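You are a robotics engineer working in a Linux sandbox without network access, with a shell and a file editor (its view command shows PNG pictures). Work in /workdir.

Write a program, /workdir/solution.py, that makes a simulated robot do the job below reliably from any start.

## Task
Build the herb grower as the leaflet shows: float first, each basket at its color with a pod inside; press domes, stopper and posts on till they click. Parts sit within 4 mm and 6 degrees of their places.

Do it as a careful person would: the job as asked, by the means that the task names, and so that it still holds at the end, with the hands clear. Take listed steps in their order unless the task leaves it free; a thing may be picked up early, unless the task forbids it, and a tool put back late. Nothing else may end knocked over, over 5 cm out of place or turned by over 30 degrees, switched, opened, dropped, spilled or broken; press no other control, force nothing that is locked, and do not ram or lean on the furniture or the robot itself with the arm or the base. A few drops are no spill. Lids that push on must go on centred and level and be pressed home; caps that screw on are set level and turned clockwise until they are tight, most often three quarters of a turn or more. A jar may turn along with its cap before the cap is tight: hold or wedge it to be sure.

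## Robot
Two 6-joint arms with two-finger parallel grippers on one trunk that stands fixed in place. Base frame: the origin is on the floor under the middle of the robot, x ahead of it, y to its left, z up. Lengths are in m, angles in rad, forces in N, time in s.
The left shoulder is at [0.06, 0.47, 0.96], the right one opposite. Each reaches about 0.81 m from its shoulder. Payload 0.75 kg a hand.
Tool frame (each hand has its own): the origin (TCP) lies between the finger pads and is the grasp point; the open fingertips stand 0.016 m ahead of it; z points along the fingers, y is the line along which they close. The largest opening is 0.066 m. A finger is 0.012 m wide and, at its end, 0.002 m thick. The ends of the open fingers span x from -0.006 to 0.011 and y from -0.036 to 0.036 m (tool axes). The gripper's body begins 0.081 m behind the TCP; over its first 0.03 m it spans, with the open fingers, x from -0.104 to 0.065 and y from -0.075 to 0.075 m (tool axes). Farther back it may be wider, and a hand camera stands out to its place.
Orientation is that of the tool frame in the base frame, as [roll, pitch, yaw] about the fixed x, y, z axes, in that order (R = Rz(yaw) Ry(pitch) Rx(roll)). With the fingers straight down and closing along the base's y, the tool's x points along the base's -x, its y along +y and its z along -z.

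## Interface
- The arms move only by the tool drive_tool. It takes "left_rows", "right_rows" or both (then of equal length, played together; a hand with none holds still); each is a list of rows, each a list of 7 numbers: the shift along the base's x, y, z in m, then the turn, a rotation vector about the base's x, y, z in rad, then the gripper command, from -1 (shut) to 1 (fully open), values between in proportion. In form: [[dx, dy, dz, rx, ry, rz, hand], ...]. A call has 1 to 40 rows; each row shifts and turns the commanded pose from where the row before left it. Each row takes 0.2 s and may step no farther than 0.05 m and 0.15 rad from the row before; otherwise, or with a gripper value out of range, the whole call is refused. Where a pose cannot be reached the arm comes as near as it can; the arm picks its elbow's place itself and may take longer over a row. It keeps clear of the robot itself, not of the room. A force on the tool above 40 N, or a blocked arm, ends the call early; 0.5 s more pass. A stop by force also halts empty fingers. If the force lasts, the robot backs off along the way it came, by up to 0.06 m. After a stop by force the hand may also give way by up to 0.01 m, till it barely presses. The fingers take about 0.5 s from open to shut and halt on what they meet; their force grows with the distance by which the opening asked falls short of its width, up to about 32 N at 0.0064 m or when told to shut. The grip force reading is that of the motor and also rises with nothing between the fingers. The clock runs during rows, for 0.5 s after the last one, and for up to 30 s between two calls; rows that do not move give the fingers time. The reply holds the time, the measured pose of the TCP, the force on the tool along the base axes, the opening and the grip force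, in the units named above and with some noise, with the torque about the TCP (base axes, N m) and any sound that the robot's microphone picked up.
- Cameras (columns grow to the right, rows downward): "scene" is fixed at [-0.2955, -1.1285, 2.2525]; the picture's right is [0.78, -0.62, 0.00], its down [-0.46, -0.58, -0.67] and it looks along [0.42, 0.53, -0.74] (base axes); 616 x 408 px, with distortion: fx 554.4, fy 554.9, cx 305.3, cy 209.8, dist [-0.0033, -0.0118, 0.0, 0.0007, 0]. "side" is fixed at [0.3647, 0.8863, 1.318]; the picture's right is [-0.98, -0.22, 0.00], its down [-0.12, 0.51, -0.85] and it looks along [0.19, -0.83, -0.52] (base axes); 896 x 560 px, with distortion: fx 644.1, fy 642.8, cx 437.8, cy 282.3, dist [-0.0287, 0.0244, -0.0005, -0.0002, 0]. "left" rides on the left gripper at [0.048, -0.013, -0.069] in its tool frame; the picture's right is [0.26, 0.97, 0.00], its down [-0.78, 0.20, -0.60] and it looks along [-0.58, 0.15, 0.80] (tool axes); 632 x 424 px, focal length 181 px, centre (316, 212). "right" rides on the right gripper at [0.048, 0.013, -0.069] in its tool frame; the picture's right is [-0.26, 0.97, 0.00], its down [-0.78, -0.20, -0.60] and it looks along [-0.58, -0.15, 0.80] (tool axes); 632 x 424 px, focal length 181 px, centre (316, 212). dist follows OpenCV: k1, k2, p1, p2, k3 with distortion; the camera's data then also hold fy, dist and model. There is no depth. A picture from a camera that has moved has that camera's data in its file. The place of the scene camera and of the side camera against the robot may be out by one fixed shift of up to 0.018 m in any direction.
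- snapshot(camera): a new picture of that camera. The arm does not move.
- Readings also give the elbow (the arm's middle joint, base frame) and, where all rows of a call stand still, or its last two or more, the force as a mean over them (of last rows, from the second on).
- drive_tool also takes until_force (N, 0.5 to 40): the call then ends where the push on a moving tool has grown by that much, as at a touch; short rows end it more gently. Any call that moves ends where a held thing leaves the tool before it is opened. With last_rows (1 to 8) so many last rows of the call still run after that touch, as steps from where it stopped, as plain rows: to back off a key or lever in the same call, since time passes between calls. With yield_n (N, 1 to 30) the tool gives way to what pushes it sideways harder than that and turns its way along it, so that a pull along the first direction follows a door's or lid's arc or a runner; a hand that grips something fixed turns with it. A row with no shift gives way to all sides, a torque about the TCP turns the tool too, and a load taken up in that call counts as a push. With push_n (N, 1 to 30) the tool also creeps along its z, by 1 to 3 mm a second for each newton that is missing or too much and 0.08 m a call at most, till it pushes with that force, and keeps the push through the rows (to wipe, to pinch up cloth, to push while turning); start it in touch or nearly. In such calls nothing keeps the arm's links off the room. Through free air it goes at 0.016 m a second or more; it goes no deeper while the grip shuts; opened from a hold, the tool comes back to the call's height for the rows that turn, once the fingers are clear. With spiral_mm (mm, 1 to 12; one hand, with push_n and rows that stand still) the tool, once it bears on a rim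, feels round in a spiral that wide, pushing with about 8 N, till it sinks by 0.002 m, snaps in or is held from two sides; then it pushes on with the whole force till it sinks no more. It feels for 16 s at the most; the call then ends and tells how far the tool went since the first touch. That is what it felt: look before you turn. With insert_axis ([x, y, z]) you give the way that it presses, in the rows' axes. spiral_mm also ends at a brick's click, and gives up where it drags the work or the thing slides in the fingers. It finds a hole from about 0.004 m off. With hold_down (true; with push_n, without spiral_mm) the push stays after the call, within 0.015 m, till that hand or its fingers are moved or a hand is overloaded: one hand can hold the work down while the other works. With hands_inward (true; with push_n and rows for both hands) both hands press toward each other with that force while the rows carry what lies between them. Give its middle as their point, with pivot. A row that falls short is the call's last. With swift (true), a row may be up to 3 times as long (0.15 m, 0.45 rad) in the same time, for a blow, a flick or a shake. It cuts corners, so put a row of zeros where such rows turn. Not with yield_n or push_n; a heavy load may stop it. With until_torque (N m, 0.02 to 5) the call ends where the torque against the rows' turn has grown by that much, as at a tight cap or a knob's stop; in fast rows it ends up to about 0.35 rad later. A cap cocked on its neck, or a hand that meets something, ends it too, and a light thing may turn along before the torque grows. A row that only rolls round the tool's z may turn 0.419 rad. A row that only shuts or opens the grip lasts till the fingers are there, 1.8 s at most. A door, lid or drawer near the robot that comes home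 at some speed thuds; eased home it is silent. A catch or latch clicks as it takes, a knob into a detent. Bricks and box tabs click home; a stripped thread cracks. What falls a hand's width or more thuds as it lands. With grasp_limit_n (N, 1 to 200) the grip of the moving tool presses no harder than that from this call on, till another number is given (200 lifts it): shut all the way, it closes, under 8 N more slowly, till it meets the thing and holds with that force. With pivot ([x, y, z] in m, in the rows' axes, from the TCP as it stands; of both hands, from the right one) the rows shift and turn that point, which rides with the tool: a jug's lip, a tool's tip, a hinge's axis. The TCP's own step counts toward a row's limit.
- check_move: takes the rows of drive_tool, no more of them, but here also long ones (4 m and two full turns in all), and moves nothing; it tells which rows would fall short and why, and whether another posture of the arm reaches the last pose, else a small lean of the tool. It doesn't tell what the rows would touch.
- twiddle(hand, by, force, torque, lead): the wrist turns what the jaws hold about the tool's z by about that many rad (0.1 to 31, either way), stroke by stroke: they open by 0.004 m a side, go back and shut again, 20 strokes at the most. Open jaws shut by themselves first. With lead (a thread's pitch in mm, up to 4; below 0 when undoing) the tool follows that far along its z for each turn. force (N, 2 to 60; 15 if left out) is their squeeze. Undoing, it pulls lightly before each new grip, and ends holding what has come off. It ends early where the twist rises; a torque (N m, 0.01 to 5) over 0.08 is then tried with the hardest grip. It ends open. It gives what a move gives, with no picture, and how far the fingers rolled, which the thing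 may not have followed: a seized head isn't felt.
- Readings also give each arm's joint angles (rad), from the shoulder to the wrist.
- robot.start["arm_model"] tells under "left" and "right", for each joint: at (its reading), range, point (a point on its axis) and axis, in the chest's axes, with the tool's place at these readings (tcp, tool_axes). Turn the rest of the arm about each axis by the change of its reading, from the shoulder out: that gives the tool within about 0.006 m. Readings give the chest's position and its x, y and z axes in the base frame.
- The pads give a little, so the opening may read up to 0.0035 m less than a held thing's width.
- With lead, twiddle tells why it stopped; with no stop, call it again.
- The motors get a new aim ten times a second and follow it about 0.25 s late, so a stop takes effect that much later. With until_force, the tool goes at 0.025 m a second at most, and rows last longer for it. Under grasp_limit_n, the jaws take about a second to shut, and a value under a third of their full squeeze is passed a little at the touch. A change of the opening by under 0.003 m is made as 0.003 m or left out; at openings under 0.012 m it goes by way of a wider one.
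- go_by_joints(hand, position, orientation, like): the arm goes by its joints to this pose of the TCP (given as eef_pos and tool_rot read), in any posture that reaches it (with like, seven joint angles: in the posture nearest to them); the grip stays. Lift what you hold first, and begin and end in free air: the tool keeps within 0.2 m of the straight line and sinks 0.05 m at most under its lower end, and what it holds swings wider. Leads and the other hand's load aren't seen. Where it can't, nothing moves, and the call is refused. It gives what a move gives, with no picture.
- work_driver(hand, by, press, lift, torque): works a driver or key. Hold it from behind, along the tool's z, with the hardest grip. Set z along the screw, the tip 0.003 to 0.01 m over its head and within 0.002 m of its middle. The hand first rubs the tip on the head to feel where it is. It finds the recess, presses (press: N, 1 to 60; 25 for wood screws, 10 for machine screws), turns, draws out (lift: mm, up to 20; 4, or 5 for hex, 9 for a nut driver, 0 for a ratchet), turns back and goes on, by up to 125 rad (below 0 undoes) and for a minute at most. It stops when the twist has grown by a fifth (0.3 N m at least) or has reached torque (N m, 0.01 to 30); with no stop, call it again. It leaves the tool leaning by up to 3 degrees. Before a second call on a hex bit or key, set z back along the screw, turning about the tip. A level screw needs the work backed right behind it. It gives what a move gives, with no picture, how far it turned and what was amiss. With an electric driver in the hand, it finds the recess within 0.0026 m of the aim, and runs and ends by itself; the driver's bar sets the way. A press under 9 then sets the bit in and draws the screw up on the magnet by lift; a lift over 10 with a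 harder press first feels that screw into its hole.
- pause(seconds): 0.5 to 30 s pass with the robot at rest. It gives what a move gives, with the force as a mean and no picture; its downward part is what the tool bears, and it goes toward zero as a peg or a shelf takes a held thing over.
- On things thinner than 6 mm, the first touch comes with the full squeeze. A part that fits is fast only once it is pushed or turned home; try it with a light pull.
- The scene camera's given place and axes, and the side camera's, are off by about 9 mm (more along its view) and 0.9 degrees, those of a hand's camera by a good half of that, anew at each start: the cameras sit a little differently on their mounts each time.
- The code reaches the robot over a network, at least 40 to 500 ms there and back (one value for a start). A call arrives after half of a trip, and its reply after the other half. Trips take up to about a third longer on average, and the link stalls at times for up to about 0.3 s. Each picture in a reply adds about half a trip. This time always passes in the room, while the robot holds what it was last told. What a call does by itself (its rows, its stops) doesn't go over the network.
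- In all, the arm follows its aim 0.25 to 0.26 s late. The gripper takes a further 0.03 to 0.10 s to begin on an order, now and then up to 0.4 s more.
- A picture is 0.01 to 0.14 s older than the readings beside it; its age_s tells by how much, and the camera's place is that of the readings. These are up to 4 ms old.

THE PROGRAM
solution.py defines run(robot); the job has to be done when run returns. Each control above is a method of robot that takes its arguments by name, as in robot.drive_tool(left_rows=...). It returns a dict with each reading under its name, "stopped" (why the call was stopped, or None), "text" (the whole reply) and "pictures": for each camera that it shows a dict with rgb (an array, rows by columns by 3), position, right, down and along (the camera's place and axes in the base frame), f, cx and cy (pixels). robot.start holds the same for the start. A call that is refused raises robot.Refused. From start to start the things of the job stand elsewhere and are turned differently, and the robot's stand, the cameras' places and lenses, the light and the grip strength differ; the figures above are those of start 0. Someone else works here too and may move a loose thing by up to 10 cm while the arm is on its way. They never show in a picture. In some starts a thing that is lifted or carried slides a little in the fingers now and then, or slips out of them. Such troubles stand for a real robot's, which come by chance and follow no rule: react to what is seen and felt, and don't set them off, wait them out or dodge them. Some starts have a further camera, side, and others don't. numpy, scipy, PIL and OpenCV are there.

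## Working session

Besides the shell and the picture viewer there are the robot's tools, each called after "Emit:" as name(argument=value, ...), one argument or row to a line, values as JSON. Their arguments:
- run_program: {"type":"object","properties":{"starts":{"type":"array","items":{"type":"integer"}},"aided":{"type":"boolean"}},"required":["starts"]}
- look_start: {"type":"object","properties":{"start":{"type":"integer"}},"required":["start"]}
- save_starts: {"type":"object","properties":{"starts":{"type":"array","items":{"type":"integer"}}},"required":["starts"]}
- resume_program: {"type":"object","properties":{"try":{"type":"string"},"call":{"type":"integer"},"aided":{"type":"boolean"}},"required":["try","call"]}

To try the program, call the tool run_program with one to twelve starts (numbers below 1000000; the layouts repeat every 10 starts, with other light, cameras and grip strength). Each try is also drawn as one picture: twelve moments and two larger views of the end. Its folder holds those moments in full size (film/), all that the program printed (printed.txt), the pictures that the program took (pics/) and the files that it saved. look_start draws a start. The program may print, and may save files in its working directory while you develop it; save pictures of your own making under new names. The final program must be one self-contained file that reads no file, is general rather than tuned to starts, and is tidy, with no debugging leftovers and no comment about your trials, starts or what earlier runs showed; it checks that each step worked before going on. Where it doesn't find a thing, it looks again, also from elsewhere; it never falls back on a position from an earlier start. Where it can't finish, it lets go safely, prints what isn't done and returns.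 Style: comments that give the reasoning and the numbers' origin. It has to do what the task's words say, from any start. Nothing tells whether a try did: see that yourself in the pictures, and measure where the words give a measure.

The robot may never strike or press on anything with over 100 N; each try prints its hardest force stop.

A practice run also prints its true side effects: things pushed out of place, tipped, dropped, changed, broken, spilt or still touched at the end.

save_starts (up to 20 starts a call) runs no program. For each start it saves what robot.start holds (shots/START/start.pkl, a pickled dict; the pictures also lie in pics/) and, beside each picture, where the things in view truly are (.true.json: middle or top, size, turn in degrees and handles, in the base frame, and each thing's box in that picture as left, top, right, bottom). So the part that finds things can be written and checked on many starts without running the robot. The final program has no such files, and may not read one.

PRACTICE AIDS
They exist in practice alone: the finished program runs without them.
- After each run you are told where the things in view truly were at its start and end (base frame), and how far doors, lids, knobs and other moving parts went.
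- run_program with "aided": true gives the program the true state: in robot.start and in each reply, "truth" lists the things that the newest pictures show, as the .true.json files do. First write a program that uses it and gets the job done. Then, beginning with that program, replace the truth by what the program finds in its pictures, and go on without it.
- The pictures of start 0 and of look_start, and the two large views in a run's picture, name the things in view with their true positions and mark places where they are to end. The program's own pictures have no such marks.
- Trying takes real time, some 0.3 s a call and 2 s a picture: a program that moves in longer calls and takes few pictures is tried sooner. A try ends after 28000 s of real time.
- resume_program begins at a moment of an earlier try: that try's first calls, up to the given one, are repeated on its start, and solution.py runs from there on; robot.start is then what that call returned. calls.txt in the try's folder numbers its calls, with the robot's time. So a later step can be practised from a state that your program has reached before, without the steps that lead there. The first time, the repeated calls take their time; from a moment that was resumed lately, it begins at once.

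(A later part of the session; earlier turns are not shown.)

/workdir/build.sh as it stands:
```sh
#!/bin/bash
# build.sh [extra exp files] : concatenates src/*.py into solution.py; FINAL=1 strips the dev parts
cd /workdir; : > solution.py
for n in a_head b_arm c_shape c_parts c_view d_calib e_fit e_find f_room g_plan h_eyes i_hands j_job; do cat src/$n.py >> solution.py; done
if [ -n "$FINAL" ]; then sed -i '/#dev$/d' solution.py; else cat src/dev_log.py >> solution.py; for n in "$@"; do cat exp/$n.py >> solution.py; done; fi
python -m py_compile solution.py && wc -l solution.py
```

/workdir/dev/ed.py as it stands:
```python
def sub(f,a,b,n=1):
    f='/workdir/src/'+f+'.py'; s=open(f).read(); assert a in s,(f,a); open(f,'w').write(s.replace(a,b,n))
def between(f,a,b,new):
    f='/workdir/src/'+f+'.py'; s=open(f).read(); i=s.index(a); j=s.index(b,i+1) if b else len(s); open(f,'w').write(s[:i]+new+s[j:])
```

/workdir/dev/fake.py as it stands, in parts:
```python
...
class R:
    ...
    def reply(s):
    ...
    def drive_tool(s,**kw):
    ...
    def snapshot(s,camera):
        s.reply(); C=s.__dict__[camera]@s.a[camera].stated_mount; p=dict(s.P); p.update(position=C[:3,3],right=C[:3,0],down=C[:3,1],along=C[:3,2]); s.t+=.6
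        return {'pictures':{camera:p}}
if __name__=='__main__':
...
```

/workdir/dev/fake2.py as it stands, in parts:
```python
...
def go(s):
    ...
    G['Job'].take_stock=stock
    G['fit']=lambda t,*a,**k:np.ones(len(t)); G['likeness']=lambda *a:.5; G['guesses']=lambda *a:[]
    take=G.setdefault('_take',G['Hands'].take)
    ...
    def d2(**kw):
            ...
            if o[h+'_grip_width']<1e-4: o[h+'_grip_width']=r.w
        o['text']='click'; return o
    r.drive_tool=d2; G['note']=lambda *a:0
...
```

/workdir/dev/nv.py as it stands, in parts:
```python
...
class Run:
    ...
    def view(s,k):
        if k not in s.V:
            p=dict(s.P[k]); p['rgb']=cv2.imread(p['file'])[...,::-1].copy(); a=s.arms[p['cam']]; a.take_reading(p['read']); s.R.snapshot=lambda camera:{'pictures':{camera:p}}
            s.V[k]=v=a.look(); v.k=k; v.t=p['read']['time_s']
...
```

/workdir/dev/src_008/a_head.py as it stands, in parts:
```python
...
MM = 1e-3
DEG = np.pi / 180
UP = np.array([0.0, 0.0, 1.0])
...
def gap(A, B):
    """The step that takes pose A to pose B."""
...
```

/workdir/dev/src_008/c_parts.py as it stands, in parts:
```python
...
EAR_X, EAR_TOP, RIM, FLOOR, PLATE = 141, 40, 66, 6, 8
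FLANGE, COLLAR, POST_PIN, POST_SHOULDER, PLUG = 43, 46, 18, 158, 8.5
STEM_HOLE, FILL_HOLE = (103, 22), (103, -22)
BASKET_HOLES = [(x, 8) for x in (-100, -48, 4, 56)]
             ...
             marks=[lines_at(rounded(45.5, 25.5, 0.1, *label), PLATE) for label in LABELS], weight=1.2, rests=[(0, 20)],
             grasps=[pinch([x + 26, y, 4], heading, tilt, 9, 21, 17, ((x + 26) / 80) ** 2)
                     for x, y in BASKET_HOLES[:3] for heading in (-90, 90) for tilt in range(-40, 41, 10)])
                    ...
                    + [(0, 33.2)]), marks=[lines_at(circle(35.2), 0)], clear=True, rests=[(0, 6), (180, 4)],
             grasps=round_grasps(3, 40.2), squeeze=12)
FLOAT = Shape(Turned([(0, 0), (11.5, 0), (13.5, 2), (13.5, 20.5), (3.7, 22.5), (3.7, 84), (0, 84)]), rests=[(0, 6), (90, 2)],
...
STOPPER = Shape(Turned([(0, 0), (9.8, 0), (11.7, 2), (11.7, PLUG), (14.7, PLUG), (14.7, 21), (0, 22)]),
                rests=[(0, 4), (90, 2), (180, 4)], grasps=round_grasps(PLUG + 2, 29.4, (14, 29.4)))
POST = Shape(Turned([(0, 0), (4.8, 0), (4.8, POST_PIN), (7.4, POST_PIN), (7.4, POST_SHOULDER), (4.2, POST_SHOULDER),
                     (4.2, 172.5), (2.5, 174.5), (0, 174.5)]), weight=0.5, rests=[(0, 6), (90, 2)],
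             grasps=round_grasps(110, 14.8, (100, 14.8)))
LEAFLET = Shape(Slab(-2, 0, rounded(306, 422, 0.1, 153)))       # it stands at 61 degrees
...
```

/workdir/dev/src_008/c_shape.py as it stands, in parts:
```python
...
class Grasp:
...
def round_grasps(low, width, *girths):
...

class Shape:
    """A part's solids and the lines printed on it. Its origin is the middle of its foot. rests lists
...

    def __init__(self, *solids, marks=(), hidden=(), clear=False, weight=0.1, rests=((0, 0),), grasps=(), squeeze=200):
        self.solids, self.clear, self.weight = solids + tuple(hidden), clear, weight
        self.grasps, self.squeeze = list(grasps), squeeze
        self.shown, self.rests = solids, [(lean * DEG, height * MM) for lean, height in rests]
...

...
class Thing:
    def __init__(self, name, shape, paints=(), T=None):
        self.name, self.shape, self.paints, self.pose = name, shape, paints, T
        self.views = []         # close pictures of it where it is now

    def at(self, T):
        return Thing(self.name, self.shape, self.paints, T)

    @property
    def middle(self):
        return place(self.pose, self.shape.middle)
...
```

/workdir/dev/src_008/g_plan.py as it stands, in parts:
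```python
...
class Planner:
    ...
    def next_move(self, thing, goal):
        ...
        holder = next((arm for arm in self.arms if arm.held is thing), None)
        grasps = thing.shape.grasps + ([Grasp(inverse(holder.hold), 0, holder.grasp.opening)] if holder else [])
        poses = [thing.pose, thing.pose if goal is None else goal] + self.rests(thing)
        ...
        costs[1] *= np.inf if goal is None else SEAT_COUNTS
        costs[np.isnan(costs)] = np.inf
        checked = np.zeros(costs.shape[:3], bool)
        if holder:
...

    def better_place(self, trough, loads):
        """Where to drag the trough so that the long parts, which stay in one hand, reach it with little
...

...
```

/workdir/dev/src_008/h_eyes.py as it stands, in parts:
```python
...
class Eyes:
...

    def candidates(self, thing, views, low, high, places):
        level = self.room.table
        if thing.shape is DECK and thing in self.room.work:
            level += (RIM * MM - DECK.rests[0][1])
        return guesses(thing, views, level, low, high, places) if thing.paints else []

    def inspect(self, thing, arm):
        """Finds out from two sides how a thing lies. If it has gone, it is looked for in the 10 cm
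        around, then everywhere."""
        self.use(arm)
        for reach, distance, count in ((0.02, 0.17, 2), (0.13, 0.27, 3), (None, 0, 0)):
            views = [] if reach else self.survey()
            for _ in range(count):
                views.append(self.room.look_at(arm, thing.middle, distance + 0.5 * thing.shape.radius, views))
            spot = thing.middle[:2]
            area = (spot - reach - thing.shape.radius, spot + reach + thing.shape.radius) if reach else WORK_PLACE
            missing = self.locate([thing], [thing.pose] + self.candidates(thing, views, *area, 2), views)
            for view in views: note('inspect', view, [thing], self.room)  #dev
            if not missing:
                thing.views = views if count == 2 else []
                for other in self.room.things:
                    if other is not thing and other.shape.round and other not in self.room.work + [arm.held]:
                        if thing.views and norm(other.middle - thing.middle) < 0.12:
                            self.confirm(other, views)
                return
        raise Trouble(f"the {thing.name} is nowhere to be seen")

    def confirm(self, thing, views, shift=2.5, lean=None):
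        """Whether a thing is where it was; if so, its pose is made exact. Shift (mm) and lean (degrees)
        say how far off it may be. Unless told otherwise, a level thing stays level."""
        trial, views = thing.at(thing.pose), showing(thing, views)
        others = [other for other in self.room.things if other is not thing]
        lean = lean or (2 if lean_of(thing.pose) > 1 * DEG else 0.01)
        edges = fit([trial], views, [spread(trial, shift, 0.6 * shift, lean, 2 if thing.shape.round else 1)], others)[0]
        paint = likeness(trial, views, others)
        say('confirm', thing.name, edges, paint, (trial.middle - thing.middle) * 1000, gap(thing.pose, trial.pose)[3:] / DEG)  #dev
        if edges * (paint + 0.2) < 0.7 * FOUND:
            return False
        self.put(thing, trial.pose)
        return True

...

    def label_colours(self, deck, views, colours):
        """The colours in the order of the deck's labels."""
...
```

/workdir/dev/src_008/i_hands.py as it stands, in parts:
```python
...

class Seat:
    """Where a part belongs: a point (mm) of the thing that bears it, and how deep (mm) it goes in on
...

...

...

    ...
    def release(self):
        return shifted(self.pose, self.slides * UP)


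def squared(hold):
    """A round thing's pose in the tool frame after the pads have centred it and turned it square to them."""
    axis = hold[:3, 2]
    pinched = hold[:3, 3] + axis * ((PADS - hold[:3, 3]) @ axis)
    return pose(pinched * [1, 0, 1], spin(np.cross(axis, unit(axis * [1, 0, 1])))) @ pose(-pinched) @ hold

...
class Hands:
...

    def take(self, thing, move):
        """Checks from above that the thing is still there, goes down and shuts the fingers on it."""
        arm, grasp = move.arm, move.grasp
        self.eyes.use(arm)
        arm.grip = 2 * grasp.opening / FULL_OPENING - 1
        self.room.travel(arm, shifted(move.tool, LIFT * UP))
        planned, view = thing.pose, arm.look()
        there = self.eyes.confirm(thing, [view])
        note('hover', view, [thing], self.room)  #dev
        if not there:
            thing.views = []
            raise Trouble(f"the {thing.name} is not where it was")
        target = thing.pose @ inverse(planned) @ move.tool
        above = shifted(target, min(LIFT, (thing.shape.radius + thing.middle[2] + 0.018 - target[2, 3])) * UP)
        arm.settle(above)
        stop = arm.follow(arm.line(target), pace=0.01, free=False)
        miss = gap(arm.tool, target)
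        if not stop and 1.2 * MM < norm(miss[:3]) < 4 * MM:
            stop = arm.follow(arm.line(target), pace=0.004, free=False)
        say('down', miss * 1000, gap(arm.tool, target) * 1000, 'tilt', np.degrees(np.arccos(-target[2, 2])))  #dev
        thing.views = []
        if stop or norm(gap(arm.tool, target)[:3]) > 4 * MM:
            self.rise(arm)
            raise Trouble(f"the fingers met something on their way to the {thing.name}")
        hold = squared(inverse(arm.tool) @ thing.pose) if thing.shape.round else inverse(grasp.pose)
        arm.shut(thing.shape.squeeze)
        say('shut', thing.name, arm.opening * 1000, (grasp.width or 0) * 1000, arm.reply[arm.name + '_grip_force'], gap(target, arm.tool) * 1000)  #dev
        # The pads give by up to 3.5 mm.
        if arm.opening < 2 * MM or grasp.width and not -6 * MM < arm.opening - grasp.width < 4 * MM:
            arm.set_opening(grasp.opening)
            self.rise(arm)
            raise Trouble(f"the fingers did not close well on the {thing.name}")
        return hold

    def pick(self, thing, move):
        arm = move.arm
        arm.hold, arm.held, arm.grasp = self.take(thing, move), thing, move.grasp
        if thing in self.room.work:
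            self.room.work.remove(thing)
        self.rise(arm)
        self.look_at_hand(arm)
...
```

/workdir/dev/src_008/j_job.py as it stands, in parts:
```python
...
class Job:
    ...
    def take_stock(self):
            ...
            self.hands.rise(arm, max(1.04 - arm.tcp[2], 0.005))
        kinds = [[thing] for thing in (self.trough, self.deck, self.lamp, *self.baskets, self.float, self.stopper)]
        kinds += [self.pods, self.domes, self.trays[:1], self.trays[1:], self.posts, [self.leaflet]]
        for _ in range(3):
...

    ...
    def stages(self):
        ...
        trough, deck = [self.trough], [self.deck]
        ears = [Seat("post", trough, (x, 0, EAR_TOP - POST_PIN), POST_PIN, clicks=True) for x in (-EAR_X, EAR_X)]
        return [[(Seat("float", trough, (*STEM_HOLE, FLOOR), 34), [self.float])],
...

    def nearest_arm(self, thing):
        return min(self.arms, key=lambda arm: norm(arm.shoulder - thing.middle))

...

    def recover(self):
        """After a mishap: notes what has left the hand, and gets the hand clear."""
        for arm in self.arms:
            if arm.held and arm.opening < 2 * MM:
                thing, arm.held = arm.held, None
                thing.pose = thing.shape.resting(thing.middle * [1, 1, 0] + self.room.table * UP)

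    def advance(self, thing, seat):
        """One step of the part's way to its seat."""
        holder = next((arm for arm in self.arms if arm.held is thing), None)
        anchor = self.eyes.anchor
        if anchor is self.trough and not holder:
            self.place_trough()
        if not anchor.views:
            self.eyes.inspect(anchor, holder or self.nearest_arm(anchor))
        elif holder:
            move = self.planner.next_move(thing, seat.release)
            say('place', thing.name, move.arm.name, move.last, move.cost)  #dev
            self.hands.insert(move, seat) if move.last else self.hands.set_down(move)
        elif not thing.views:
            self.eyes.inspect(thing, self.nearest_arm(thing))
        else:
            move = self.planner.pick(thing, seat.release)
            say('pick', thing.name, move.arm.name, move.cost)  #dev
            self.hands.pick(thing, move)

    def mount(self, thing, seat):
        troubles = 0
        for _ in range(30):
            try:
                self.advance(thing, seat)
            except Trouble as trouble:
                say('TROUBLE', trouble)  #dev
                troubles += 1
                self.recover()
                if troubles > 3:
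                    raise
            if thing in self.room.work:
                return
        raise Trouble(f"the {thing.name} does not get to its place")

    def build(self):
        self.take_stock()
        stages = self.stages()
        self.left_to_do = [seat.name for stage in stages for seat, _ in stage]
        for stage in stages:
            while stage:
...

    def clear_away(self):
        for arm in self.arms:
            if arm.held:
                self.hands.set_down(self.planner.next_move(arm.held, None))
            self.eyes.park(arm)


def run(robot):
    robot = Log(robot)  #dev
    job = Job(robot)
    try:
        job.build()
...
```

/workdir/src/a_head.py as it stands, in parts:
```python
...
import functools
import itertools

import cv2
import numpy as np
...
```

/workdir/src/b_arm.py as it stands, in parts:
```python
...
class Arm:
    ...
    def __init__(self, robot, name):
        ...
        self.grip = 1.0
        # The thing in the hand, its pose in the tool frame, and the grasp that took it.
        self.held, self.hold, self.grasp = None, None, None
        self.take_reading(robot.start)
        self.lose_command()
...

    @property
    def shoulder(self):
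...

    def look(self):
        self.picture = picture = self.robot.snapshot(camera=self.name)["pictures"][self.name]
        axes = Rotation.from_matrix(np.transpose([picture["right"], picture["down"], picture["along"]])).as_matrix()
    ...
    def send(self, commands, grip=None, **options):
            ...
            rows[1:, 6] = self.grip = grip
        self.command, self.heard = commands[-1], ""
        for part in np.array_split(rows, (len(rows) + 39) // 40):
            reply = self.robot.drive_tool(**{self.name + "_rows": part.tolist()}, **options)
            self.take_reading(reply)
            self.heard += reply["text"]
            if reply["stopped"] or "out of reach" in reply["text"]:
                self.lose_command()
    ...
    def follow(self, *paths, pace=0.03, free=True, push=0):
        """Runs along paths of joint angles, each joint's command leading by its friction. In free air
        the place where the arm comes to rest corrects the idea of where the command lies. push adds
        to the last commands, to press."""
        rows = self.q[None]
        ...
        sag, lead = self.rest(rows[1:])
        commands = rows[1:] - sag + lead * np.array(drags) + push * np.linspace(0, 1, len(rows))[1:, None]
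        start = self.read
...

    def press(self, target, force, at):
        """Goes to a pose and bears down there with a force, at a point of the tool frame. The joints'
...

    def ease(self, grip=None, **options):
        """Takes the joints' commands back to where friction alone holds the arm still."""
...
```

```bash
cd /workdir && cat > dev/e2.py <<'E'
from ed import *
# ---- arm
sub('a_head','import itertools\n','import itertools\nimport re\n')
between('b_arm','        # The thing in the hand','        self.take_reading(robot.start)','''        # The thing in the hand; its pose in the tool frame, by the latest picture and as it was
        # taken; the move that took it.
        self.held, self.hold, self.first_hold, self.took = None, None, None, None
        self.clicks = 0                         # how many have been heard
''')
sub('b_arm','self.command, self.heard = commands[-1], ""','self.command = commands[-1]')
sub('b_arm','''            reply = self.robot.drive_tool(**{self.name + "_rows": part.tolist()}, **options)
            self.take_reading(reply)
            self.heard += reply["text"]
''','''            reply = self.listen(self.robot.drive_tool(**{self.name + "_rows": part.tolist()}, **options))
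            self.take_reading(reply)
''')
sub('b_arm','''    def look(self):
        self.picture = picture = self.robot.snapshot(camera=self.name)["pictures"][self.name]''','''    def listen(self, reply):
        self.clicks += bool(re.search("heard:.*(snap|click)", reply["text"]))
        return reply

    def look(self):
        self.picture = picture = self.listen(self.robot.snapshot(camera=self.name))["pictures"][self.name]''')
sub('b_arm','+ push * np.linspace(0, 1, len(rows))[1:, None]','+ push')
sub('b_arm','''push adds
        to the last commands, to press.''','''push adds
        to the commands, to press.''')
between('b_arm','    def press(','    def ease(','''    def press(self, over, force, at):
        """Bears down with a force, at a point of the tool frame, keeping over a pose. The joints'
        commands run ahead by just what that force bends them, so that nothing pushes sideways."""
        target = shifted(over, (self.tcp[2] - over[2, 3] - 1.5 * MM) * UP)
        return self.follow(self.line(target), pace=1 * MM, free=False, push=self.give(self.q, -force * UP, at))

''')
# ---- shapes
sub('c_shape','''rests=((0, 0),), grasps=(), squeeze=200):''','''rests=((0, 0),), grasps=(), pushes=(), squeeze=32):''')
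sub('c_shape','self.grasps, self.squeeze = list(grasps), squeeze','self.grasps, self.pushes, self.squeeze = list(grasps), list(pushes), squeeze')
sub('c_shape','''class Shape:''','''def pushes_on(height, width=0):
    """Ways to press on a round thing: the lower corner of the fingertips bears on its axis, or, with
    the fingers shut on a pin of that width, on the shoulder beside the pin."""
    return [Grasp(pose((np.array([0, 0, height]) - R @ [1 + np.clip(tilt / 2, -5.5, 5.5) * (1 - 0.4 * bool(width)), 0, 16]) * MM, R),
                  width * MM, 2.6 * width * MM) for tilt in range(-40, 41, 5) for R in [tool_axes(0, tilt * DEG)]]


class Shape:''')
sub('c_shape','''        self.views = []         # close pictures of it where it is now
''','''        self.views = []         # close pictures of it where it is now
        self.clicked = False

    def seen_by(self, arm):
        """The two arms disagree by a few millimetres, so each measures for itself what it handles."""
        return len(self.views) > 1 and self.views[0].arm is arm
''')
sub('c_parts','grasps=round_grasps(3, 40.2), squeeze=12)','grasps=round_grasps(3, 40.2), pushes=pushes_on(32), squeeze=12)')
sub('c_parts','(14, 29.4)))','(14, 29.4)), pushes=pushes_on(21.5))')
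sub('c_parts','(100, 14.8)))','(100, 14.8)), pushes=pushes_on(POST_SHOULDER, 8.4))')
sub('c_parts','heading, tilt, 9, 21, 17,','heading, tilt, 11, 18.5, 19,')
# ---- planner
sub('g_plan','Grasp(inverse(holder.hold), 0, holder.grasp.opening)','Grasp(inverse(holder.hold), 0, holder.took.grasp.opening)')
sub('g_plan','''        costs[np.isnan(costs)] = np.inf
''','''        costs[0] += 0.4 * np.array([not thing.seen_by(arm) for arm in self.arms])[:, None, None]
        costs[np.isnan(costs)] = np.inf
''')
sub('g_plan','''    def better_place(''','''    def pushing(self, thing):
        """The handiest way to press on a thing."""
        pushes = thing.shape.pushes
        tools = tool_poses(thing.shape, [thing.pose], pushes)[0]
        costs = np.array([strain(arm, tools) + 0.1 * norm(arm.tcp - thing.middle) for arm in self.arms])
        for arm, own in zip(self.arms, costs):
            some = np.isfinite(own)
            if some.any():
                own[some] += (self.crowding(arm, tools[some], pushes[0].opening, thing)
                              + 0.03 * np.abs(arm.ik(tools[some]) - arm.q).max(-1))
        a, k, n = np.unravel_index(costs.argmin(), costs.shape)
        if np.isinf(costs[a, k, n]):
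            raise Trouble(f"no hand can press on the {thing.name}")
        return Move(self.arms[a], pushes[k], tools[k, n], costs[a, k, n], True)

    def better_place(''')
# ---- eyes
between('h_eyes','    def candidates(','    def label_colours','''    def candidates(self, thing, views, low, high, places):
        """Poses that a thing's paint suggests: on the table or a tray, or on the deck once that is on."""
        levels = [self.room.table]
        if thing.shape is DECK and thing in self.room.work:
            levels = [self.room.table + RIM * MM - DECK.rests[0][1]]
        elif self.room.work and self.anchor.shape is DECK and thing.shape.round:
            if (np.abs(self.anchor.middle[:2] - np.add(low, high) / 2) < np.subtract(high, low) / 2 + 0.1).all():
                levels.append(self.room.table + (RIM + 3) * MM)
        return [T for level in levels if thing.paints for T in guesses(thing, views, level, low, high, places)]

    def looks(self, arm, thing, distance, count):
        self.use(arm)
        views = []
        for _ in range(count):
            views.append(self.room.look_at(arm, thing.middle, distance + 0.5 * thing.shape.radius, views))
        return views

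    def inspect(self, thing, arm):
        """Finds out from two sides how a thing lies. If it has gone, it is looked for in the 10 cm
        around, then everywhere."""
        thing.views, work = [], self.room.work
        for reach, distance, count in ((0.02, 0.17, 2), (0.13, 0.27, 3), (None, 0, 0)):
            views = self.looks(arm, thing, distance, count) if reach else self.survey()
            if thing is not self.anchor and self.anchor.distance(thing.middle[None], 1)[0] < 0.06 or thing in work[1:] and thing is not self.anchor:
                self.follow_work(views)
            spot = thing.middle[:2]
            area = (spot - reach - thing.shape.radius, spot + reach + thing.shape.radius) if reach else WORK_PLACE
            missing = self.locate([thing], [thing.pose] + self.candidates(thing, views, *area, 2), views)
            for view in views: note('inspect', view, [thing], self.room)  #dev
            if missing:
                continue
            if count != 2:
                views = self.looks(arm, thing, 0.17, 2)
                self.confirm(thing, views, 3, 3, 3 * (lean_of(thing.pose) > 0))
            thing.views = views
            for other in self.room.things:
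                if other is not thing and other.shape.round and other not in work + [arm.held]:
                    if norm(other.middle - thing.middle) < 0.12:
                        self.confirm(other, views, 2.5, 2)
            return
        raise Trouble(f"the {thing.name} is nowhere to be seen")

    def confirm(self, thing, views, shift, height, lean=None):
        """Whether a thing is where it was, or None if the pictures show too little of that place. If it
        is, its pose is made exact. Shift, height (mm) and lean (degrees) say how far off it may be;
        unless told otherwise, a level thing stays level."""
        trial, views = thing.at(thing.pose), showing(thing, views)
        others = [other for other in self.room.things if other is not thing]
        if sum(len(view.edges(thing, others)[0]) for view in views) < (20 if thing.shape.round else 35):
            say('confirm', thing.name, 'hidden')  #dev
            return None
        lean = 2 * (lean_of(thing.pose) > 1 * DEG) if lean is None else lean
        edges = fit(trial, views, spread(trial, shift, height, lean, 2 if thing.shape.round else 1), others)
        paint = likeness(trial, views, others) if thing.shape.round else 0.2
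        say('confirm', thing.name, edges, paint, (trial.middle - thing.middle) * 1000, gap(thing.pose, trial.pose)[3:] / DEG)  #dev
        if edges * (paint + 0.2) < 0.7 * FOUND:
            return False
        self.put(thing, trial.pose)
        return True

    def follow_work(self, views):
        """Keeps track of the trough and all that is on it."""
        if self.confirm(self.anchor, views, 2.5, 1.5) is False:
            self.anchor.views = []
            note('work gone', views[-1], [self.anchor], self.room)  #dev
            raise Trouble("the trough is not where it was")

    def in_hand(self, arm, view):
        """Measures how the held thing sits. The pads fix it across; along them it may have slid or swung.
        One picture tells little of its distance, so the way it was taken counts till it clearly changed."""
        thing, R, pads = arm.held, view.tool[:3, :3], place(view.tool, PADS)
        others, results = [other for other in self.room.things if other is not thing], []
        down = -UP - R[:, 1] * (R[:, 1] @ -UP)
        step = min(10 * MM / thing.shape.radius, 11 * DEG)
        loose = 1 if thing.shape.round and arm.took.grasp.width else 2.5
        for slide, swing in itertools.product((0, 5 * MM, 10 * MM), np.array([0, 1, -1, 2, -2, 3.5, -3.5]) * step):
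            T = view.tool @ pose(PADS) @ pose(R=turn(1, swing)) @ pose(-PADS) @ arm.first_hold
            trial = thing.at(shifted(T, slide * down))
            S = np.zeros((6, 7))
            S[:3, :3], S[3:, 3:6] = loose * R * [1 * MM, 0.4 * MM, 1 * MM], loose * R * [1 * DEG, (3.5 if results else 2) * DEG, 1 * DEG]
            S[:3, 3:6], S[:3, 6] = np.cross(S[3:, 3:6].T, trial.pose[:3, 3] - pads).T, down * (2.5 if results else 1) * MM
            edges, paint = fit(trial, [view], S, others, shake=0.15 * MM), likeness(trial, [view], others)
            results.append((edges * (paint + 0.2) * (1 if results else 1.25), edges, paint, trial))
            if len(results) == 1 and edges > 0.8:
                break
        score, edges, paint, trial = best = max(results, key=lambda result: result[0])
        hold = inverse(view.tool) @ trial.pose
        say('in hand', thing.name, [r[3] for r in results].index(trial), edges, paint, 'first', results[0][1], results[0][2], (place(hold @ inverse(arm.first_hold), PADS) - PADS) * 1000, gap(arm.first_hold, hold)[3:] / DEG, 'w', arm.opening * 1000)  #dev
        if score > 0.6 * FOUND:
            arm.hold, thing.pose = hold, arm.tool @ hold
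            if best is not results[0] or not thing.shape.round:
                arm.first_hold = hold

''')
sub('h_eyes','''            if thing is not self.anchor and self.anchor.distance(thing.middle[None], 1)[0] < 0.06 or thing in work[1:] and thing is not self.anchor:
                self.follow_work(views)
''','''            if count == 2 and thing is not self.anchor and self.anchor.distance(thing.middle[None], 1)[0] < 0.04:
                self.follow_work(views)
''')
sub('h_eyes','''    def confirm(self''','''    def measure(self, thing, arm):
        """Makes the pose of a mounted part exact."""
        views = self.looks(arm, thing, 0.17, 2)
        self.follow_work(views)
        self.confirm(thing, views, 1.5, 1, 1.5)
        for view in views: note('measure', view, [thing], self.room)  #dev
        thing.views = views

    def confirm(self''')
# ---- hands
between('i_hands','class Seat:','    @property','''# Where a part is tried in turn, in mm beside the measured seat: along the camera's line of sight,
# where pictures tell least, and across it. Aim and move together scatter by about 1 mm.
ASIDE = [(0, 0), (0, 0), (1.5, 0), (-1.5, 0), (0, 1.5), (0, -1.5), (0, 0), (2.8, 0), (-2.8, 0),
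         (1.4, 1.4), (-1.4, -1.4), (1.4, -1.4), (-1.4, 1.4)]


class Seat:
    """Where a part belongs: a point (mm) of the things that bear it. On its way the part first meets them
    at the height depth; it is in if it stops less than slack above its place. A part that fingers cannot
    follow is let go above its place and slides the rest."""

    def __init__(self, name, bases, point, depth, slack, clicks=False, slides=0):
        self.name, self.bases, self.point = name, bases, np.array(point) * MM
        self.depth, self.slack, self.clicks, self.slides = depth * MM, slack * MM, clicks, slides * MM

''')
sub('i_hands','''self.slides * UP)

''','''self.slides * UP)

    def holds(self, thing):
        off = thing.middle - place(self.pose, thing.shape.middle)
        say('seated?', thing.name, off * 1000, lean_of(thing.pose) / DEG)  #dev
        return norm(off[:2]) < 5 * MM and -5 * MM < off[2] < self.slack * (1 if self.clicks else 0.7) and lean_of(thing.pose) < 8 * DEG

''')
between('i_hands','    def take(',None,'''    def take(self, thing, move):
        """Checks from above that the thing is still there, goes down and shuts the fingers on it."""
        arm, grasp = move.arm, move.grasp
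        self.eyes.use(arm)
        arm.grip = 2 * grasp.opening / FULL_OPENING - 1
        self.room.travel(arm, shifted(move.tool, LIFT * UP))
        planned, view, thing.views = thing.pose, arm.look(), []
        there = self.eyes.confirm(thing, [view], 2, 0.8)
        note('hover', view, [thing], self.room)  #dev
        if there is False:
            raise Trouble(f"the {thing.name} is not where it was")
        move.tool = target = thing.pose @ inverse(planned) @ move.tool
        arm.settle(shifted(target, min(LIFT, (thing.shape.radius + thing.middle[2] + 0.018 - target[2, 3])) * UP))
        stop = arm.follow(arm.line(target), pace=0.01, free=False)
        # Near the end of its reach any call, the one that shuts the fingers too, may shift the hand by millimetres.
        for within in np.array([1.8, 2, 2.2, 2.5, 3, 3.5]) * MM:
            say('down', gap(arm.tool, target) * 1000, 'tilt', np.degrees(np.arccos(-target[2, 2])))  #dev
            if stop or norm(target[:3, 3] - arm.tcp) > 9 * MM:
                break
            if norm(target[:3, 3] - arm.tcp) < within:
                arm.shut(thing.shape.squeeze)
                say('shut', thing.name, arm.opening * 1000, (grasp.width or 0) * 1000, arm.reply[arm.name + '_grip_force'], gap(arm.tool, target) * 1000)  #dev
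                # The pads give by up to 3.5 mm.
                if arm.opening < 2 * MM or grasp.width and not -5 * MM < arm.opening - grasp.width < 4 * MM:
                    break
                if abs(target[2, 3] - arm.tcp[2]) < within + 1 * MM:
                    hold = inverse(arm.tool) @ thing.pose
                    return squared(hold) if thing.shape.round else hold
                arm.set_opening(grasp.opening)
            stop = arm.follow(arm.line(target), pace=0.004, free=False)
        arm.set_opening(grasp.opening)
        self.rise(arm)
        raise Trouble(f"the fingers did not close well on the {thing.name}")

    def pick(self, thing, move):
        arm = move.arm
        arm.hold = arm.first_hold = self.take(thing, move)
        arm.held, arm.took = thing, move
        self.rise(arm)
        self.look_at_hand(arm)

    def look_at_hand(self, arm):
        if arm.opening < 2 * MM:
            raise Trouble(f"the {arm.held.name} has slipped out")
        view = arm.look()
        self.eyes.in_hand(arm, view)
        note('held', view, [arm.held], self.room)  #dev
        return view

    def let_go(self, arm):
        arm.ease()
        thing, arm.held = arm.held, None
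        arm.set_opening(max(arm.took.grasp.opening, arm.opening + 8 * MM))
        self.rise(arm)
        return thing

    def drag(self, trough, move, goal):
        arm = move.arm
        hold = self.take(trough, move)
        arm.follow(arm.line(goal @ inverse(trough.pose) @ arm.tool), pace=0.006, free=False)
        dragged = arm.tool @ hold
        self.eyes.put(trough, pose([*dragged[:2, 3], trough.pose[2, 3]], turn(2, heading_of(dragged))))
        arm.set_opening(move.grasp.opening)
        self.rise(arm)

    def sink(self, arm, target, heights, short):
        """Lowers the tool to one height over the target after the other, till it stays behind: it has
        touched then, with about 0.7 N for each millimetre. short tells how high it still is."""
        for height in heights:
            stop = arm.follow(arm.line(shifted(target, height * UP)), pace=0.004, free=False)
            say('lower', height * 1000, short() * 1000, gap(target, arm.tool) * 1000, arm.reply[arm.name + '_wrist_force'])  #dev
            if stop or short() > height + (3.5 if height > 0 else 2) * MM:
                break

    def set_down(self, arm, tool, hold):
        """Puts the held thing where that tool pose and hold would have it, to be taken anew."""
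        goal = tool @ hold
        self.room.travel(arm, shifted(tool, (0.03 if arm.held.shape.round else LIFT) * UP))
        self.look_at_hand(arm)
        target = aim(arm, goal, tool)
        arm.settle(shifted(target, 0.022 * UP), tries=1)
        self.sink(arm, target, np.array([3, -2.5, -6, -10]) * MM, lambda: arm.tcp[2] - target[2, 3])
        say('set down', gap(target, arm.tool) * 1000, goal[:3, 3] * 1000)  #dev
        thing = self.let_go(arm)
        thing.pose = shifted(goal, (thing.pose[:3, 3] - goal[:3, 3]) * [1, 1, 0])
        view = arm.look()
        if self.eyes.confirm(thing, [view], 2.5, 1) and lean_of(goal) < 1 * DEG:
            thing.views = [view]
        note('set down', view, [thing], self.room)  #dev

    def put_back(self, arm):
        self.set_down(arm, arm.took.tool, inverse(arm.took.grasp.pose))

    def vantage(self, arm, tool, seat, earlier):
        """A pose near the seat from which the held thing and the fingers hide little of it, and which
        differs from the earlier ones."""
        shifts = np.array([r * turn(2, heading)[:, 0] + (seat.depth + height) * UP for r, height in (
            (0.02, 0.02), (0.04, 0.02), (0.07, 0.03), (0.1, 0.06)) for heading in HEADINGS[::2]] + [(seat.depth + 0.02) * UP])
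        T = shifted(tool, shifts)
        score = (100 * np.minimum(self.room.clearance(arm, arm.ik(T), arm.opening, loaded=True) - 0.01, 0)
                 + 100 * np.minimum(arm.slack(arm.ik(T)), 0) - 8 * norm(shifts[:, :2]))
        entry, rest = seat.release[:3, 3] + seat.depth * UP, [thing for thing in self.room.work if thing is not arm.held]
        near = 0.02 if arm.held.shape.round else 0.15
        for k in np.flatnonzero(score > score.max() - 3):
            view, shown = arm.imagine(T[k]), 0
            for base in seat.bases if arm.held.shape is not LAMP else [self.eyes.anchor]:
                points = view.edges(base, rest + [arm.held.at(T[k] @ arm.hold)])[0]
                shown += (1 / (1 + (norm(points - entry) / near) ** 4)).sum()
            score[k] += np.log(1 + shown) - 0.4 * sum(norm(view.eye - other.eye) < 0.02 for other in earlier)
        return T[score.argmax()]

    def line_up(self, arm, seat):
        """Measures the held thing and its seat in one picture, so that the camera's errors drop out."""
        view = self.look_at_hand(arm)
        self.eyes.follow_work([view])
        for base in seat.bases:
            if base is not self.eyes.anchor and arm.held.shape.round:
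                self.eyes.confirm(base, [view], 1.2, 0.5)
        note('line up', view, [arm.held, self.eyes.anchor] + seat.bases, self.room)  #dev
        return view

    def insert(self, move, seat):
        """Lowers the held part into its seat. If it lands on the rim, it is lifted and tried a little aside."""
        arm, tool, views = move.arm, move.tool, []
        thing, clicks = arm.held, arm.clicks
        for aside in ASIDE:
            self.room.travel(arm, self.vantage(arm, tool, seat, views))
            views.append(self.line_up(arm, seat))
            tool = aim(arm, seat.release, tool)
            across = unit(tool[:3, 1] * [1, 1, 0])
            target = shifted(tool, (aside[0] * np.cross(across, UP) + aside[1] * across) * MM)
            above = shifted(target, (seat.depth + 6 * MM) * UP)
            self.room.travel(arm, above)
            arm.settle(above, within=0.7 * MM)
            say('above', aside, gap(target, arm.tool) * 1000, 'tilt', np.degrees(np.arccos(-target[2, 2])))  #dev
            if self.lower(arm, target, seat) or arm.clicks > clicks:
                break
            self.rise(arm, max(5 * MM, above[2, 3] + 5 * MM - arm.tcp[2]))
        else:
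            raise Trouble(f"the {thing.name} does not go in")
        thing.clicked = arm.clicks > clicks
        self.let_go(arm)
        thing.pose = shifted(seat.pose, (thing.pose[:3, 3] - seat.pose[:3, 3]) * [1, 1, 0] * thing.shape.round)
        self.room.work.append(thing)

    def lower(self, arm, target, seat):
        """Whether the part went in."""
        shape, goal = arm.held.shape, target @ arm.hold
        # A long part that catches with one end tips, so both ends count.
        ends = np.array([[-1, 0, 0], [1, 0, 0]]) * shape.box[1, 0] * (not shape.round)

        def short():
            return (carry(arm.tool @ arm.hold, ends) - carry(goal, ends))[:, 2].max()

        first = seat.depth - 6 * MM
        heights = np.linspace(first, -3 * MM, int((first + 3 * MM) / (10 * MM)) + 2)
        self.sink(arm, target, [first, 0] if seat.slides else [*heights, -6 * MM], short)
        if not shape.round and short() < seat.slack:
            self.look_at_hand(arm)
        # Through the grip alone a part takes about 0.4 of the squeeze before the fingers slide.
        if seat.clicks and short() < seat.slack + 2 * MM:
            self.bear(arm, arm.hold[:3, 3], np.arange(4.5, 0.45 * shape.squeeze, 4.5))
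        say('short', short() * 1000)  #dev
        return short() < seat.slack

    def bear(self, arm, at, forces):
        """Presses harder and harder till it clicks."""
        over, clicks = arm.tool, arm.clicks
        for force in forces:
            stop = arm.press(over, force, at)
            say('press', force, gap(over, arm.tool) * 1000, arm.reply[arm.name + '_wrist_force'], arm.opening * 1000)  #dev
            if stop or arm.clicks > clicks or norm(arm.tcp - over[:3, 3]) > 10 * MM:
                break
        arm.ease()

    def push_home(self, thing, move):
        """Presses from above on a part that sits in its seat but has not clicked."""
        arm, pin, clicks = move.arm, move.grasp.width > 0, move.arm.clicks
        self.eyes.use(arm)
        arm.grip = 2 * move.grasp.opening / FULL_OPENING - 1
        self.room.travel(arm, shifted(move.tool, 0.035 * UP))
        planned, view = thing.pose, arm.look()
        self.eyes.follow_work([view])
        if pin:
            self.eyes.confirm(thing, [view], 1.5, 2, 1.5)
        note('push', view, [thing, self.eyes.anchor], self.room)  #dev
        target = thing.pose @ inverse(planned) @ move.tool
        arm.settle(shifted(target, (0.024 if pin else 0.012) * UP))
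        if pin:
            arm.follow(arm.line(shifted(target, 7 * MM * UP)), pace=0.006, free=False)
            arm.shut(6)
        self.sink(arm, target, np.array([2, -3, -6]) * MM, lambda: arm.tcp[2] - target[2, 3])
        if arm.tcp[2] > target[2, 3] - 4 * MM and arm.clicks == clicks:
            self.bear(arm, place(inverse(target), thing.pose[:3, 3] + (target[2, 3] - 0.016 - thing.pose[2, 3]) * UP), np.arange(6, 40, 5))
        thing.clicked = arm.clicks > clicks
        say('pushed', thing.name, thing.clicked, gap(target, arm.tool) * 1000)  #dev
        if pin:
            arm.set_opening(move.grasp.opening)
        self.rise(arm, 0.035)
''')
# ---- job
sub('j_job','''        kinds = [[thing] for thing in (self.trough,''','''        kinds = [[thing] for thing in (self.leaflet, self.trough,''')
sub('j_job','self.posts, [self.leaflet]]','self.posts]')
between('j_job','        ears = [Seat(','    def nearest_arm','''        ears = [Seat("post", trough, (x, 0, EAR_TOP - POST_PIN), POST_PIN, 10, clicks=True) for x in (-EAR_X, EAR_X)]
        return [[(Seat("float", trough, (*STEM_HOLE, FLOOR), 34, 7), [self.float])],
                [(Seat("deck", trough, (0, 0, RIM), 28, 3.2), deck)],
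                [(Seat(basket.name, deck, (*hole, PLATE - FLANGE), FLANGE, 6), [basket])
                 for basket, hole in zip(self.baskets, BASKET_HOLES)],
                [(Seat(f"pod in the {basket.name}", [basket], (0, 0, 3), 33, 7, slides=22), self.pods) for basket in self.baskets],
                [(Seat(f"dome on the {basket.name}", [basket], (0, 0, COLLAR), 12, 7.5, clicks=True), self.domes)
                 for basket in self.baskets],
                [(Seat("stopper", deck, (*FILL_HOLE, PLATE - PLUG), PLUG, 5.5, clicks=True), [self.stopper])],
                [(ear, self.posts) for ear in ears],
                [(Seat("lamp bar", self.posts, (0, 0, POST_SHOULDER), 16.5, 5), [self.lamp])]]

''')
between('j_job','    def recover(','    def build(','''    def recover(self):
        """After a mishap: notes what has left the hand."""
        for arm in self.arms:
            if arm.held:
                arm.ease()
                if arm.opening < 2 * MM:
                    thing, arm.held = arm.held, None
                    thing.pose = thing.shape.resting(thing.middle * [1, 1, 0] + self.room.table * UP)
                    self.hands.rise(arm, 0.03)

    def advance(self, thing, seat):
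        """One step of the part's way to its seat."""
        holder = next((arm for arm in self.arms if arm.held is thing), None)
        anchor = self.eyes.anchor
        if holder and not anchor.views and not thing.shape.round:
            self.hands.put_back(holder)         # a long part hides too much to search with it in hand
        elif not anchor.views and anchor is self.trough and not holder:
            self.place_trough()
        elif not anchor.views:
            self.eyes.inspect(anchor, holder or self.nearest_arm(anchor))
        elif holder:
            move = self.planner.next_move(thing, seat.release)
            say('place', thing.name, move.arm.name, move.last, move.cost)  #dev
            self.hands.insert(move, seat) if move.last else self.hands.set_down(holder, move.tool, holder.hold)
        elif not thing.views:
            self.eyes.inspect(thing, self.nearest_arm(thing))
        else:
            move = self.planner.pick(thing, seat.release)
            say('pick', thing.name, move.arm.name, move.cost)  #dev
            # A long part will hide its seat, so that is measured first.
            unseen = [base for base in seat.bases if move.last and not thing.shape.round and not base.seen_by(move.arm)]
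            if unseen:
                (self.eyes.inspect if unseen[0] is anchor else self.eyes.measure)(unseen[0], move.arm)
            elif not thing.seen_by(move.arm):
                self.eyes.inspect(thing, move.arm)
            else:
                self.hands.pick(thing, move)

    def secure(self, thing, seat):
        """Makes sure of a part that has been let go at its seat: by its click, or else by pictures."""
        if not self.eyes.anchor.views and self.eyes.anchor is not thing:
            self.eyes.inspect(self.eyes.anchor, self.nearest_arm(thing))
        if seat.clicks and not thing.clicked:
            self.hands.push_home(thing, self.planner.pushing(thing))
        if not thing.clicked:
            self.room.work.remove(thing)
            self.eyes.inspect(thing, min(self.arms, key=lambda arm: norm(arm.tcp - thing.middle)))
            if not seat.holds(thing):
                raise Trouble(f"the {thing.name} does not sit right")
            self.room.work.append(thing)
            if seat.clicks:
                raise Trouble(f"the {thing.name} does not click")

    def mount(self, thing, seat):
        steps = iter(range(60))
        for patience in reversed(range(6)):
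            try:
                while thing not in self.room.work:
                    if next(steps, None) is None:
                        raise Trouble(f"the {thing.name} does not get to its place")
                    self.advance(thing, seat)
                return self.secure(thing, seat)
            except Trouble as trouble:
                say('TROUBLE', trouble)  #dev
                self.recover()
                if not patience:
                    raise

''')
between('j_job','    def clear_away','def run','''    def clear_away(self):
        for arm in sorted(self.arms, key=lambda arm: not arm.held):
            try:
                if arm.held:
                    self.hands.put_back(arm)
                self.eyes.park(arm)
            except Trouble as trouble:
                print(f"The {arm.name} hand stays where it is: {trouble}.")


''')
sub('j_job','''        stages = self.stages()
''','''        stages = self.stages()
        stages = [stages[k] for k in globals().get('ONLY', range(8))]  #dev
''')
E
cd dev && python e2.py && cd .. && ./build.sh && sed -i "s/G\['fit'\]=lambda t,\*a,\*\*k:np.ones(len(t))/G['fit']=lambda t,*a,**k:1./; s/o\['text'\]='click'/o['text']='heard: snap' if np.random.rand()<.15 else ''/" dev/fake2.py && (cd dev; time python fake2.py 23 & python fake2.py 20; wait) 2>&1 | tail -30
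```

```text
2012 solution.py
    ~~~~~~~~~~^^^^^^^^^^^^^
  File "/workdir/solution.py", line 1945, in mount
    self.advance(thing, seat)
    ~~~~~~~~~~~~^^^^^^^^^^^^^
  File "/workdir/solution.py", line 1902, in advance
    self.place_trough()
    ~~~~~~~~~~~~~~~~~^^
  File "/workdir/solution.py", line 1879, in place_trough
    self.eyes.inspect(self.trough, self.nearest_arm(self.trough))
    ~~~~~~~~~~~~~~~~~^^^^^^^^^^^^^^^^^^^^^^^^^^^^^^^^^^^^^^^^^^^^
  File "/workdir/solution.py", line 1448, in inspect
    views = self.looks(arm, thing, distance, count) if reach else self.survey()
            ~~~~~~~~~~^^^^^^^^^^^^^^^^^^^^^^^^^^^^^
  File "/workdir/solution.py", line 1440, in looks
    views.append(self.room.look_at(arm, thing.middle, distance + 0.5 * thing.shape.radius, views))
                 ~~~~~~~~~~~~~~~~~^^^^^^^^^^^^^^^^^^^^^^^^^^^^^^^^^^^^^^^^^^^^^^^^^^^^^^^^^^^^^^^
  File "/workdir/solution.py", line 1129, in look_at
    return arm.look()
           ~~~~~~~~^^
  File "/workdir/solution.py", line 244, in look
    self.picture = picture = self.listen(self.robot.snapshot(camera=self.name))["pictures"][self.name]
                             ~~~~~~~~~~~^^^^^^^^^^^^^^^^^^^^^^^^^^^^^^^^^^^^^^^
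  File "/workdir/solution.py", line 240, in listen
    self.clicks += bool(re.search("heard:.*(snap|click)", reply["text"]))
                                                          ~~~~~^^^^^^^^
KeyError: 'text'

real	0m0.639s
user	0m0.569s
sys	0m0.045s
```

```bash
cd /workdir && cat > dev/e3.py <<'E'
from ed import *
sub('i_hands','''        self.room.work.append(thing)

    def lower''','''        if seat.clicks:
            self.room.work.append(thing)

    def lower''')
between('j_job','    def secure(','    def mount(','''    def secure(self, thing):
        """A part that has clicked is home. If it will not, pictures have to tell how it sits."""
        if not self.eyes.anchor.views:
            self.eyes.inspect(self.eyes.anchor, self.nearest_arm(thing))
        self.hands.push_home(thing, self.planner.pushing(thing))
        if not thing.clicked:
            self.room.work.remove(thing)
            thing.views = []
            raise Trouble(f"the {thing.name} does not click")

''')
sub('j_job','''                return self.secure(thing, seat)
''','''                if seat.clicks and not thing.clicked:
                    self.secure(thing)
                return
''')
sub('j_job','''        else:
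            move = self.planner.pick(thing''','''        elif seat.holds(thing):
            self.room.work.append(thing)
        else:
            move = self.planner.pick(thing''')
sub('j_job','''        return min(self.arms, key=lambda arm: norm(arm.shoulder - thing.middle))''','''        return min(self.arms, key=lambda arm: norm(arm.shoulder - thing.middle) + 0.3 * norm(arm.tcp - thing.middle))''')
sub('i_hands','''        say('seated?', thing.name''','''        if norm(off) < 0.03: say('seated?', thing.name''')
E
cd dev && python e3.py && sed -i "s/return {'pictures':{camera:p}}/return {'pictures':{camera:p},'text':''}/" fake.py && sed -i "s/{'pictures':{camera:p}}/{'pictures':{camera:p},'text':''}/" nv.py core.py && cd .. && ./build.sh && (cd dev; time python fake2.py 23 & python fake2.py 20; wait) 2>&1 | tail -30
```

```text
2012 solution.py
15 locate trough 1.0 016 locate trough 1.0 0.5 lean 0.0 [563.   715 pull? worst 0.26 0.26 [-0. -0.  0.  0.  0.  0.]
546   542 improvise yellow basket [21.  6. -4. 12. 16. 41. 46. 54.] 5.2
1381 TROUBLE the dome does not click
1695 TROUBLE the stopper does not click
20 sim 1772 cpu 26
15 locate trough 1.0 016 locate trough 1.0 0.5 lean 0.0 [563.   715 pull? worst 0.26 0.26 [-0. -0.  0.  0.  0.  0.]
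546   542 improvise yellow basket [21.  6. -4. 12. 16. 41. 46. 54.] 5.2
1381 TROUBLE the dome does not click
1695 TROUBLE the stopper does not click
23 sim 1952 cpu 29

real	0m29.021s
user	0m27.932s
sys	0m0.996s
```

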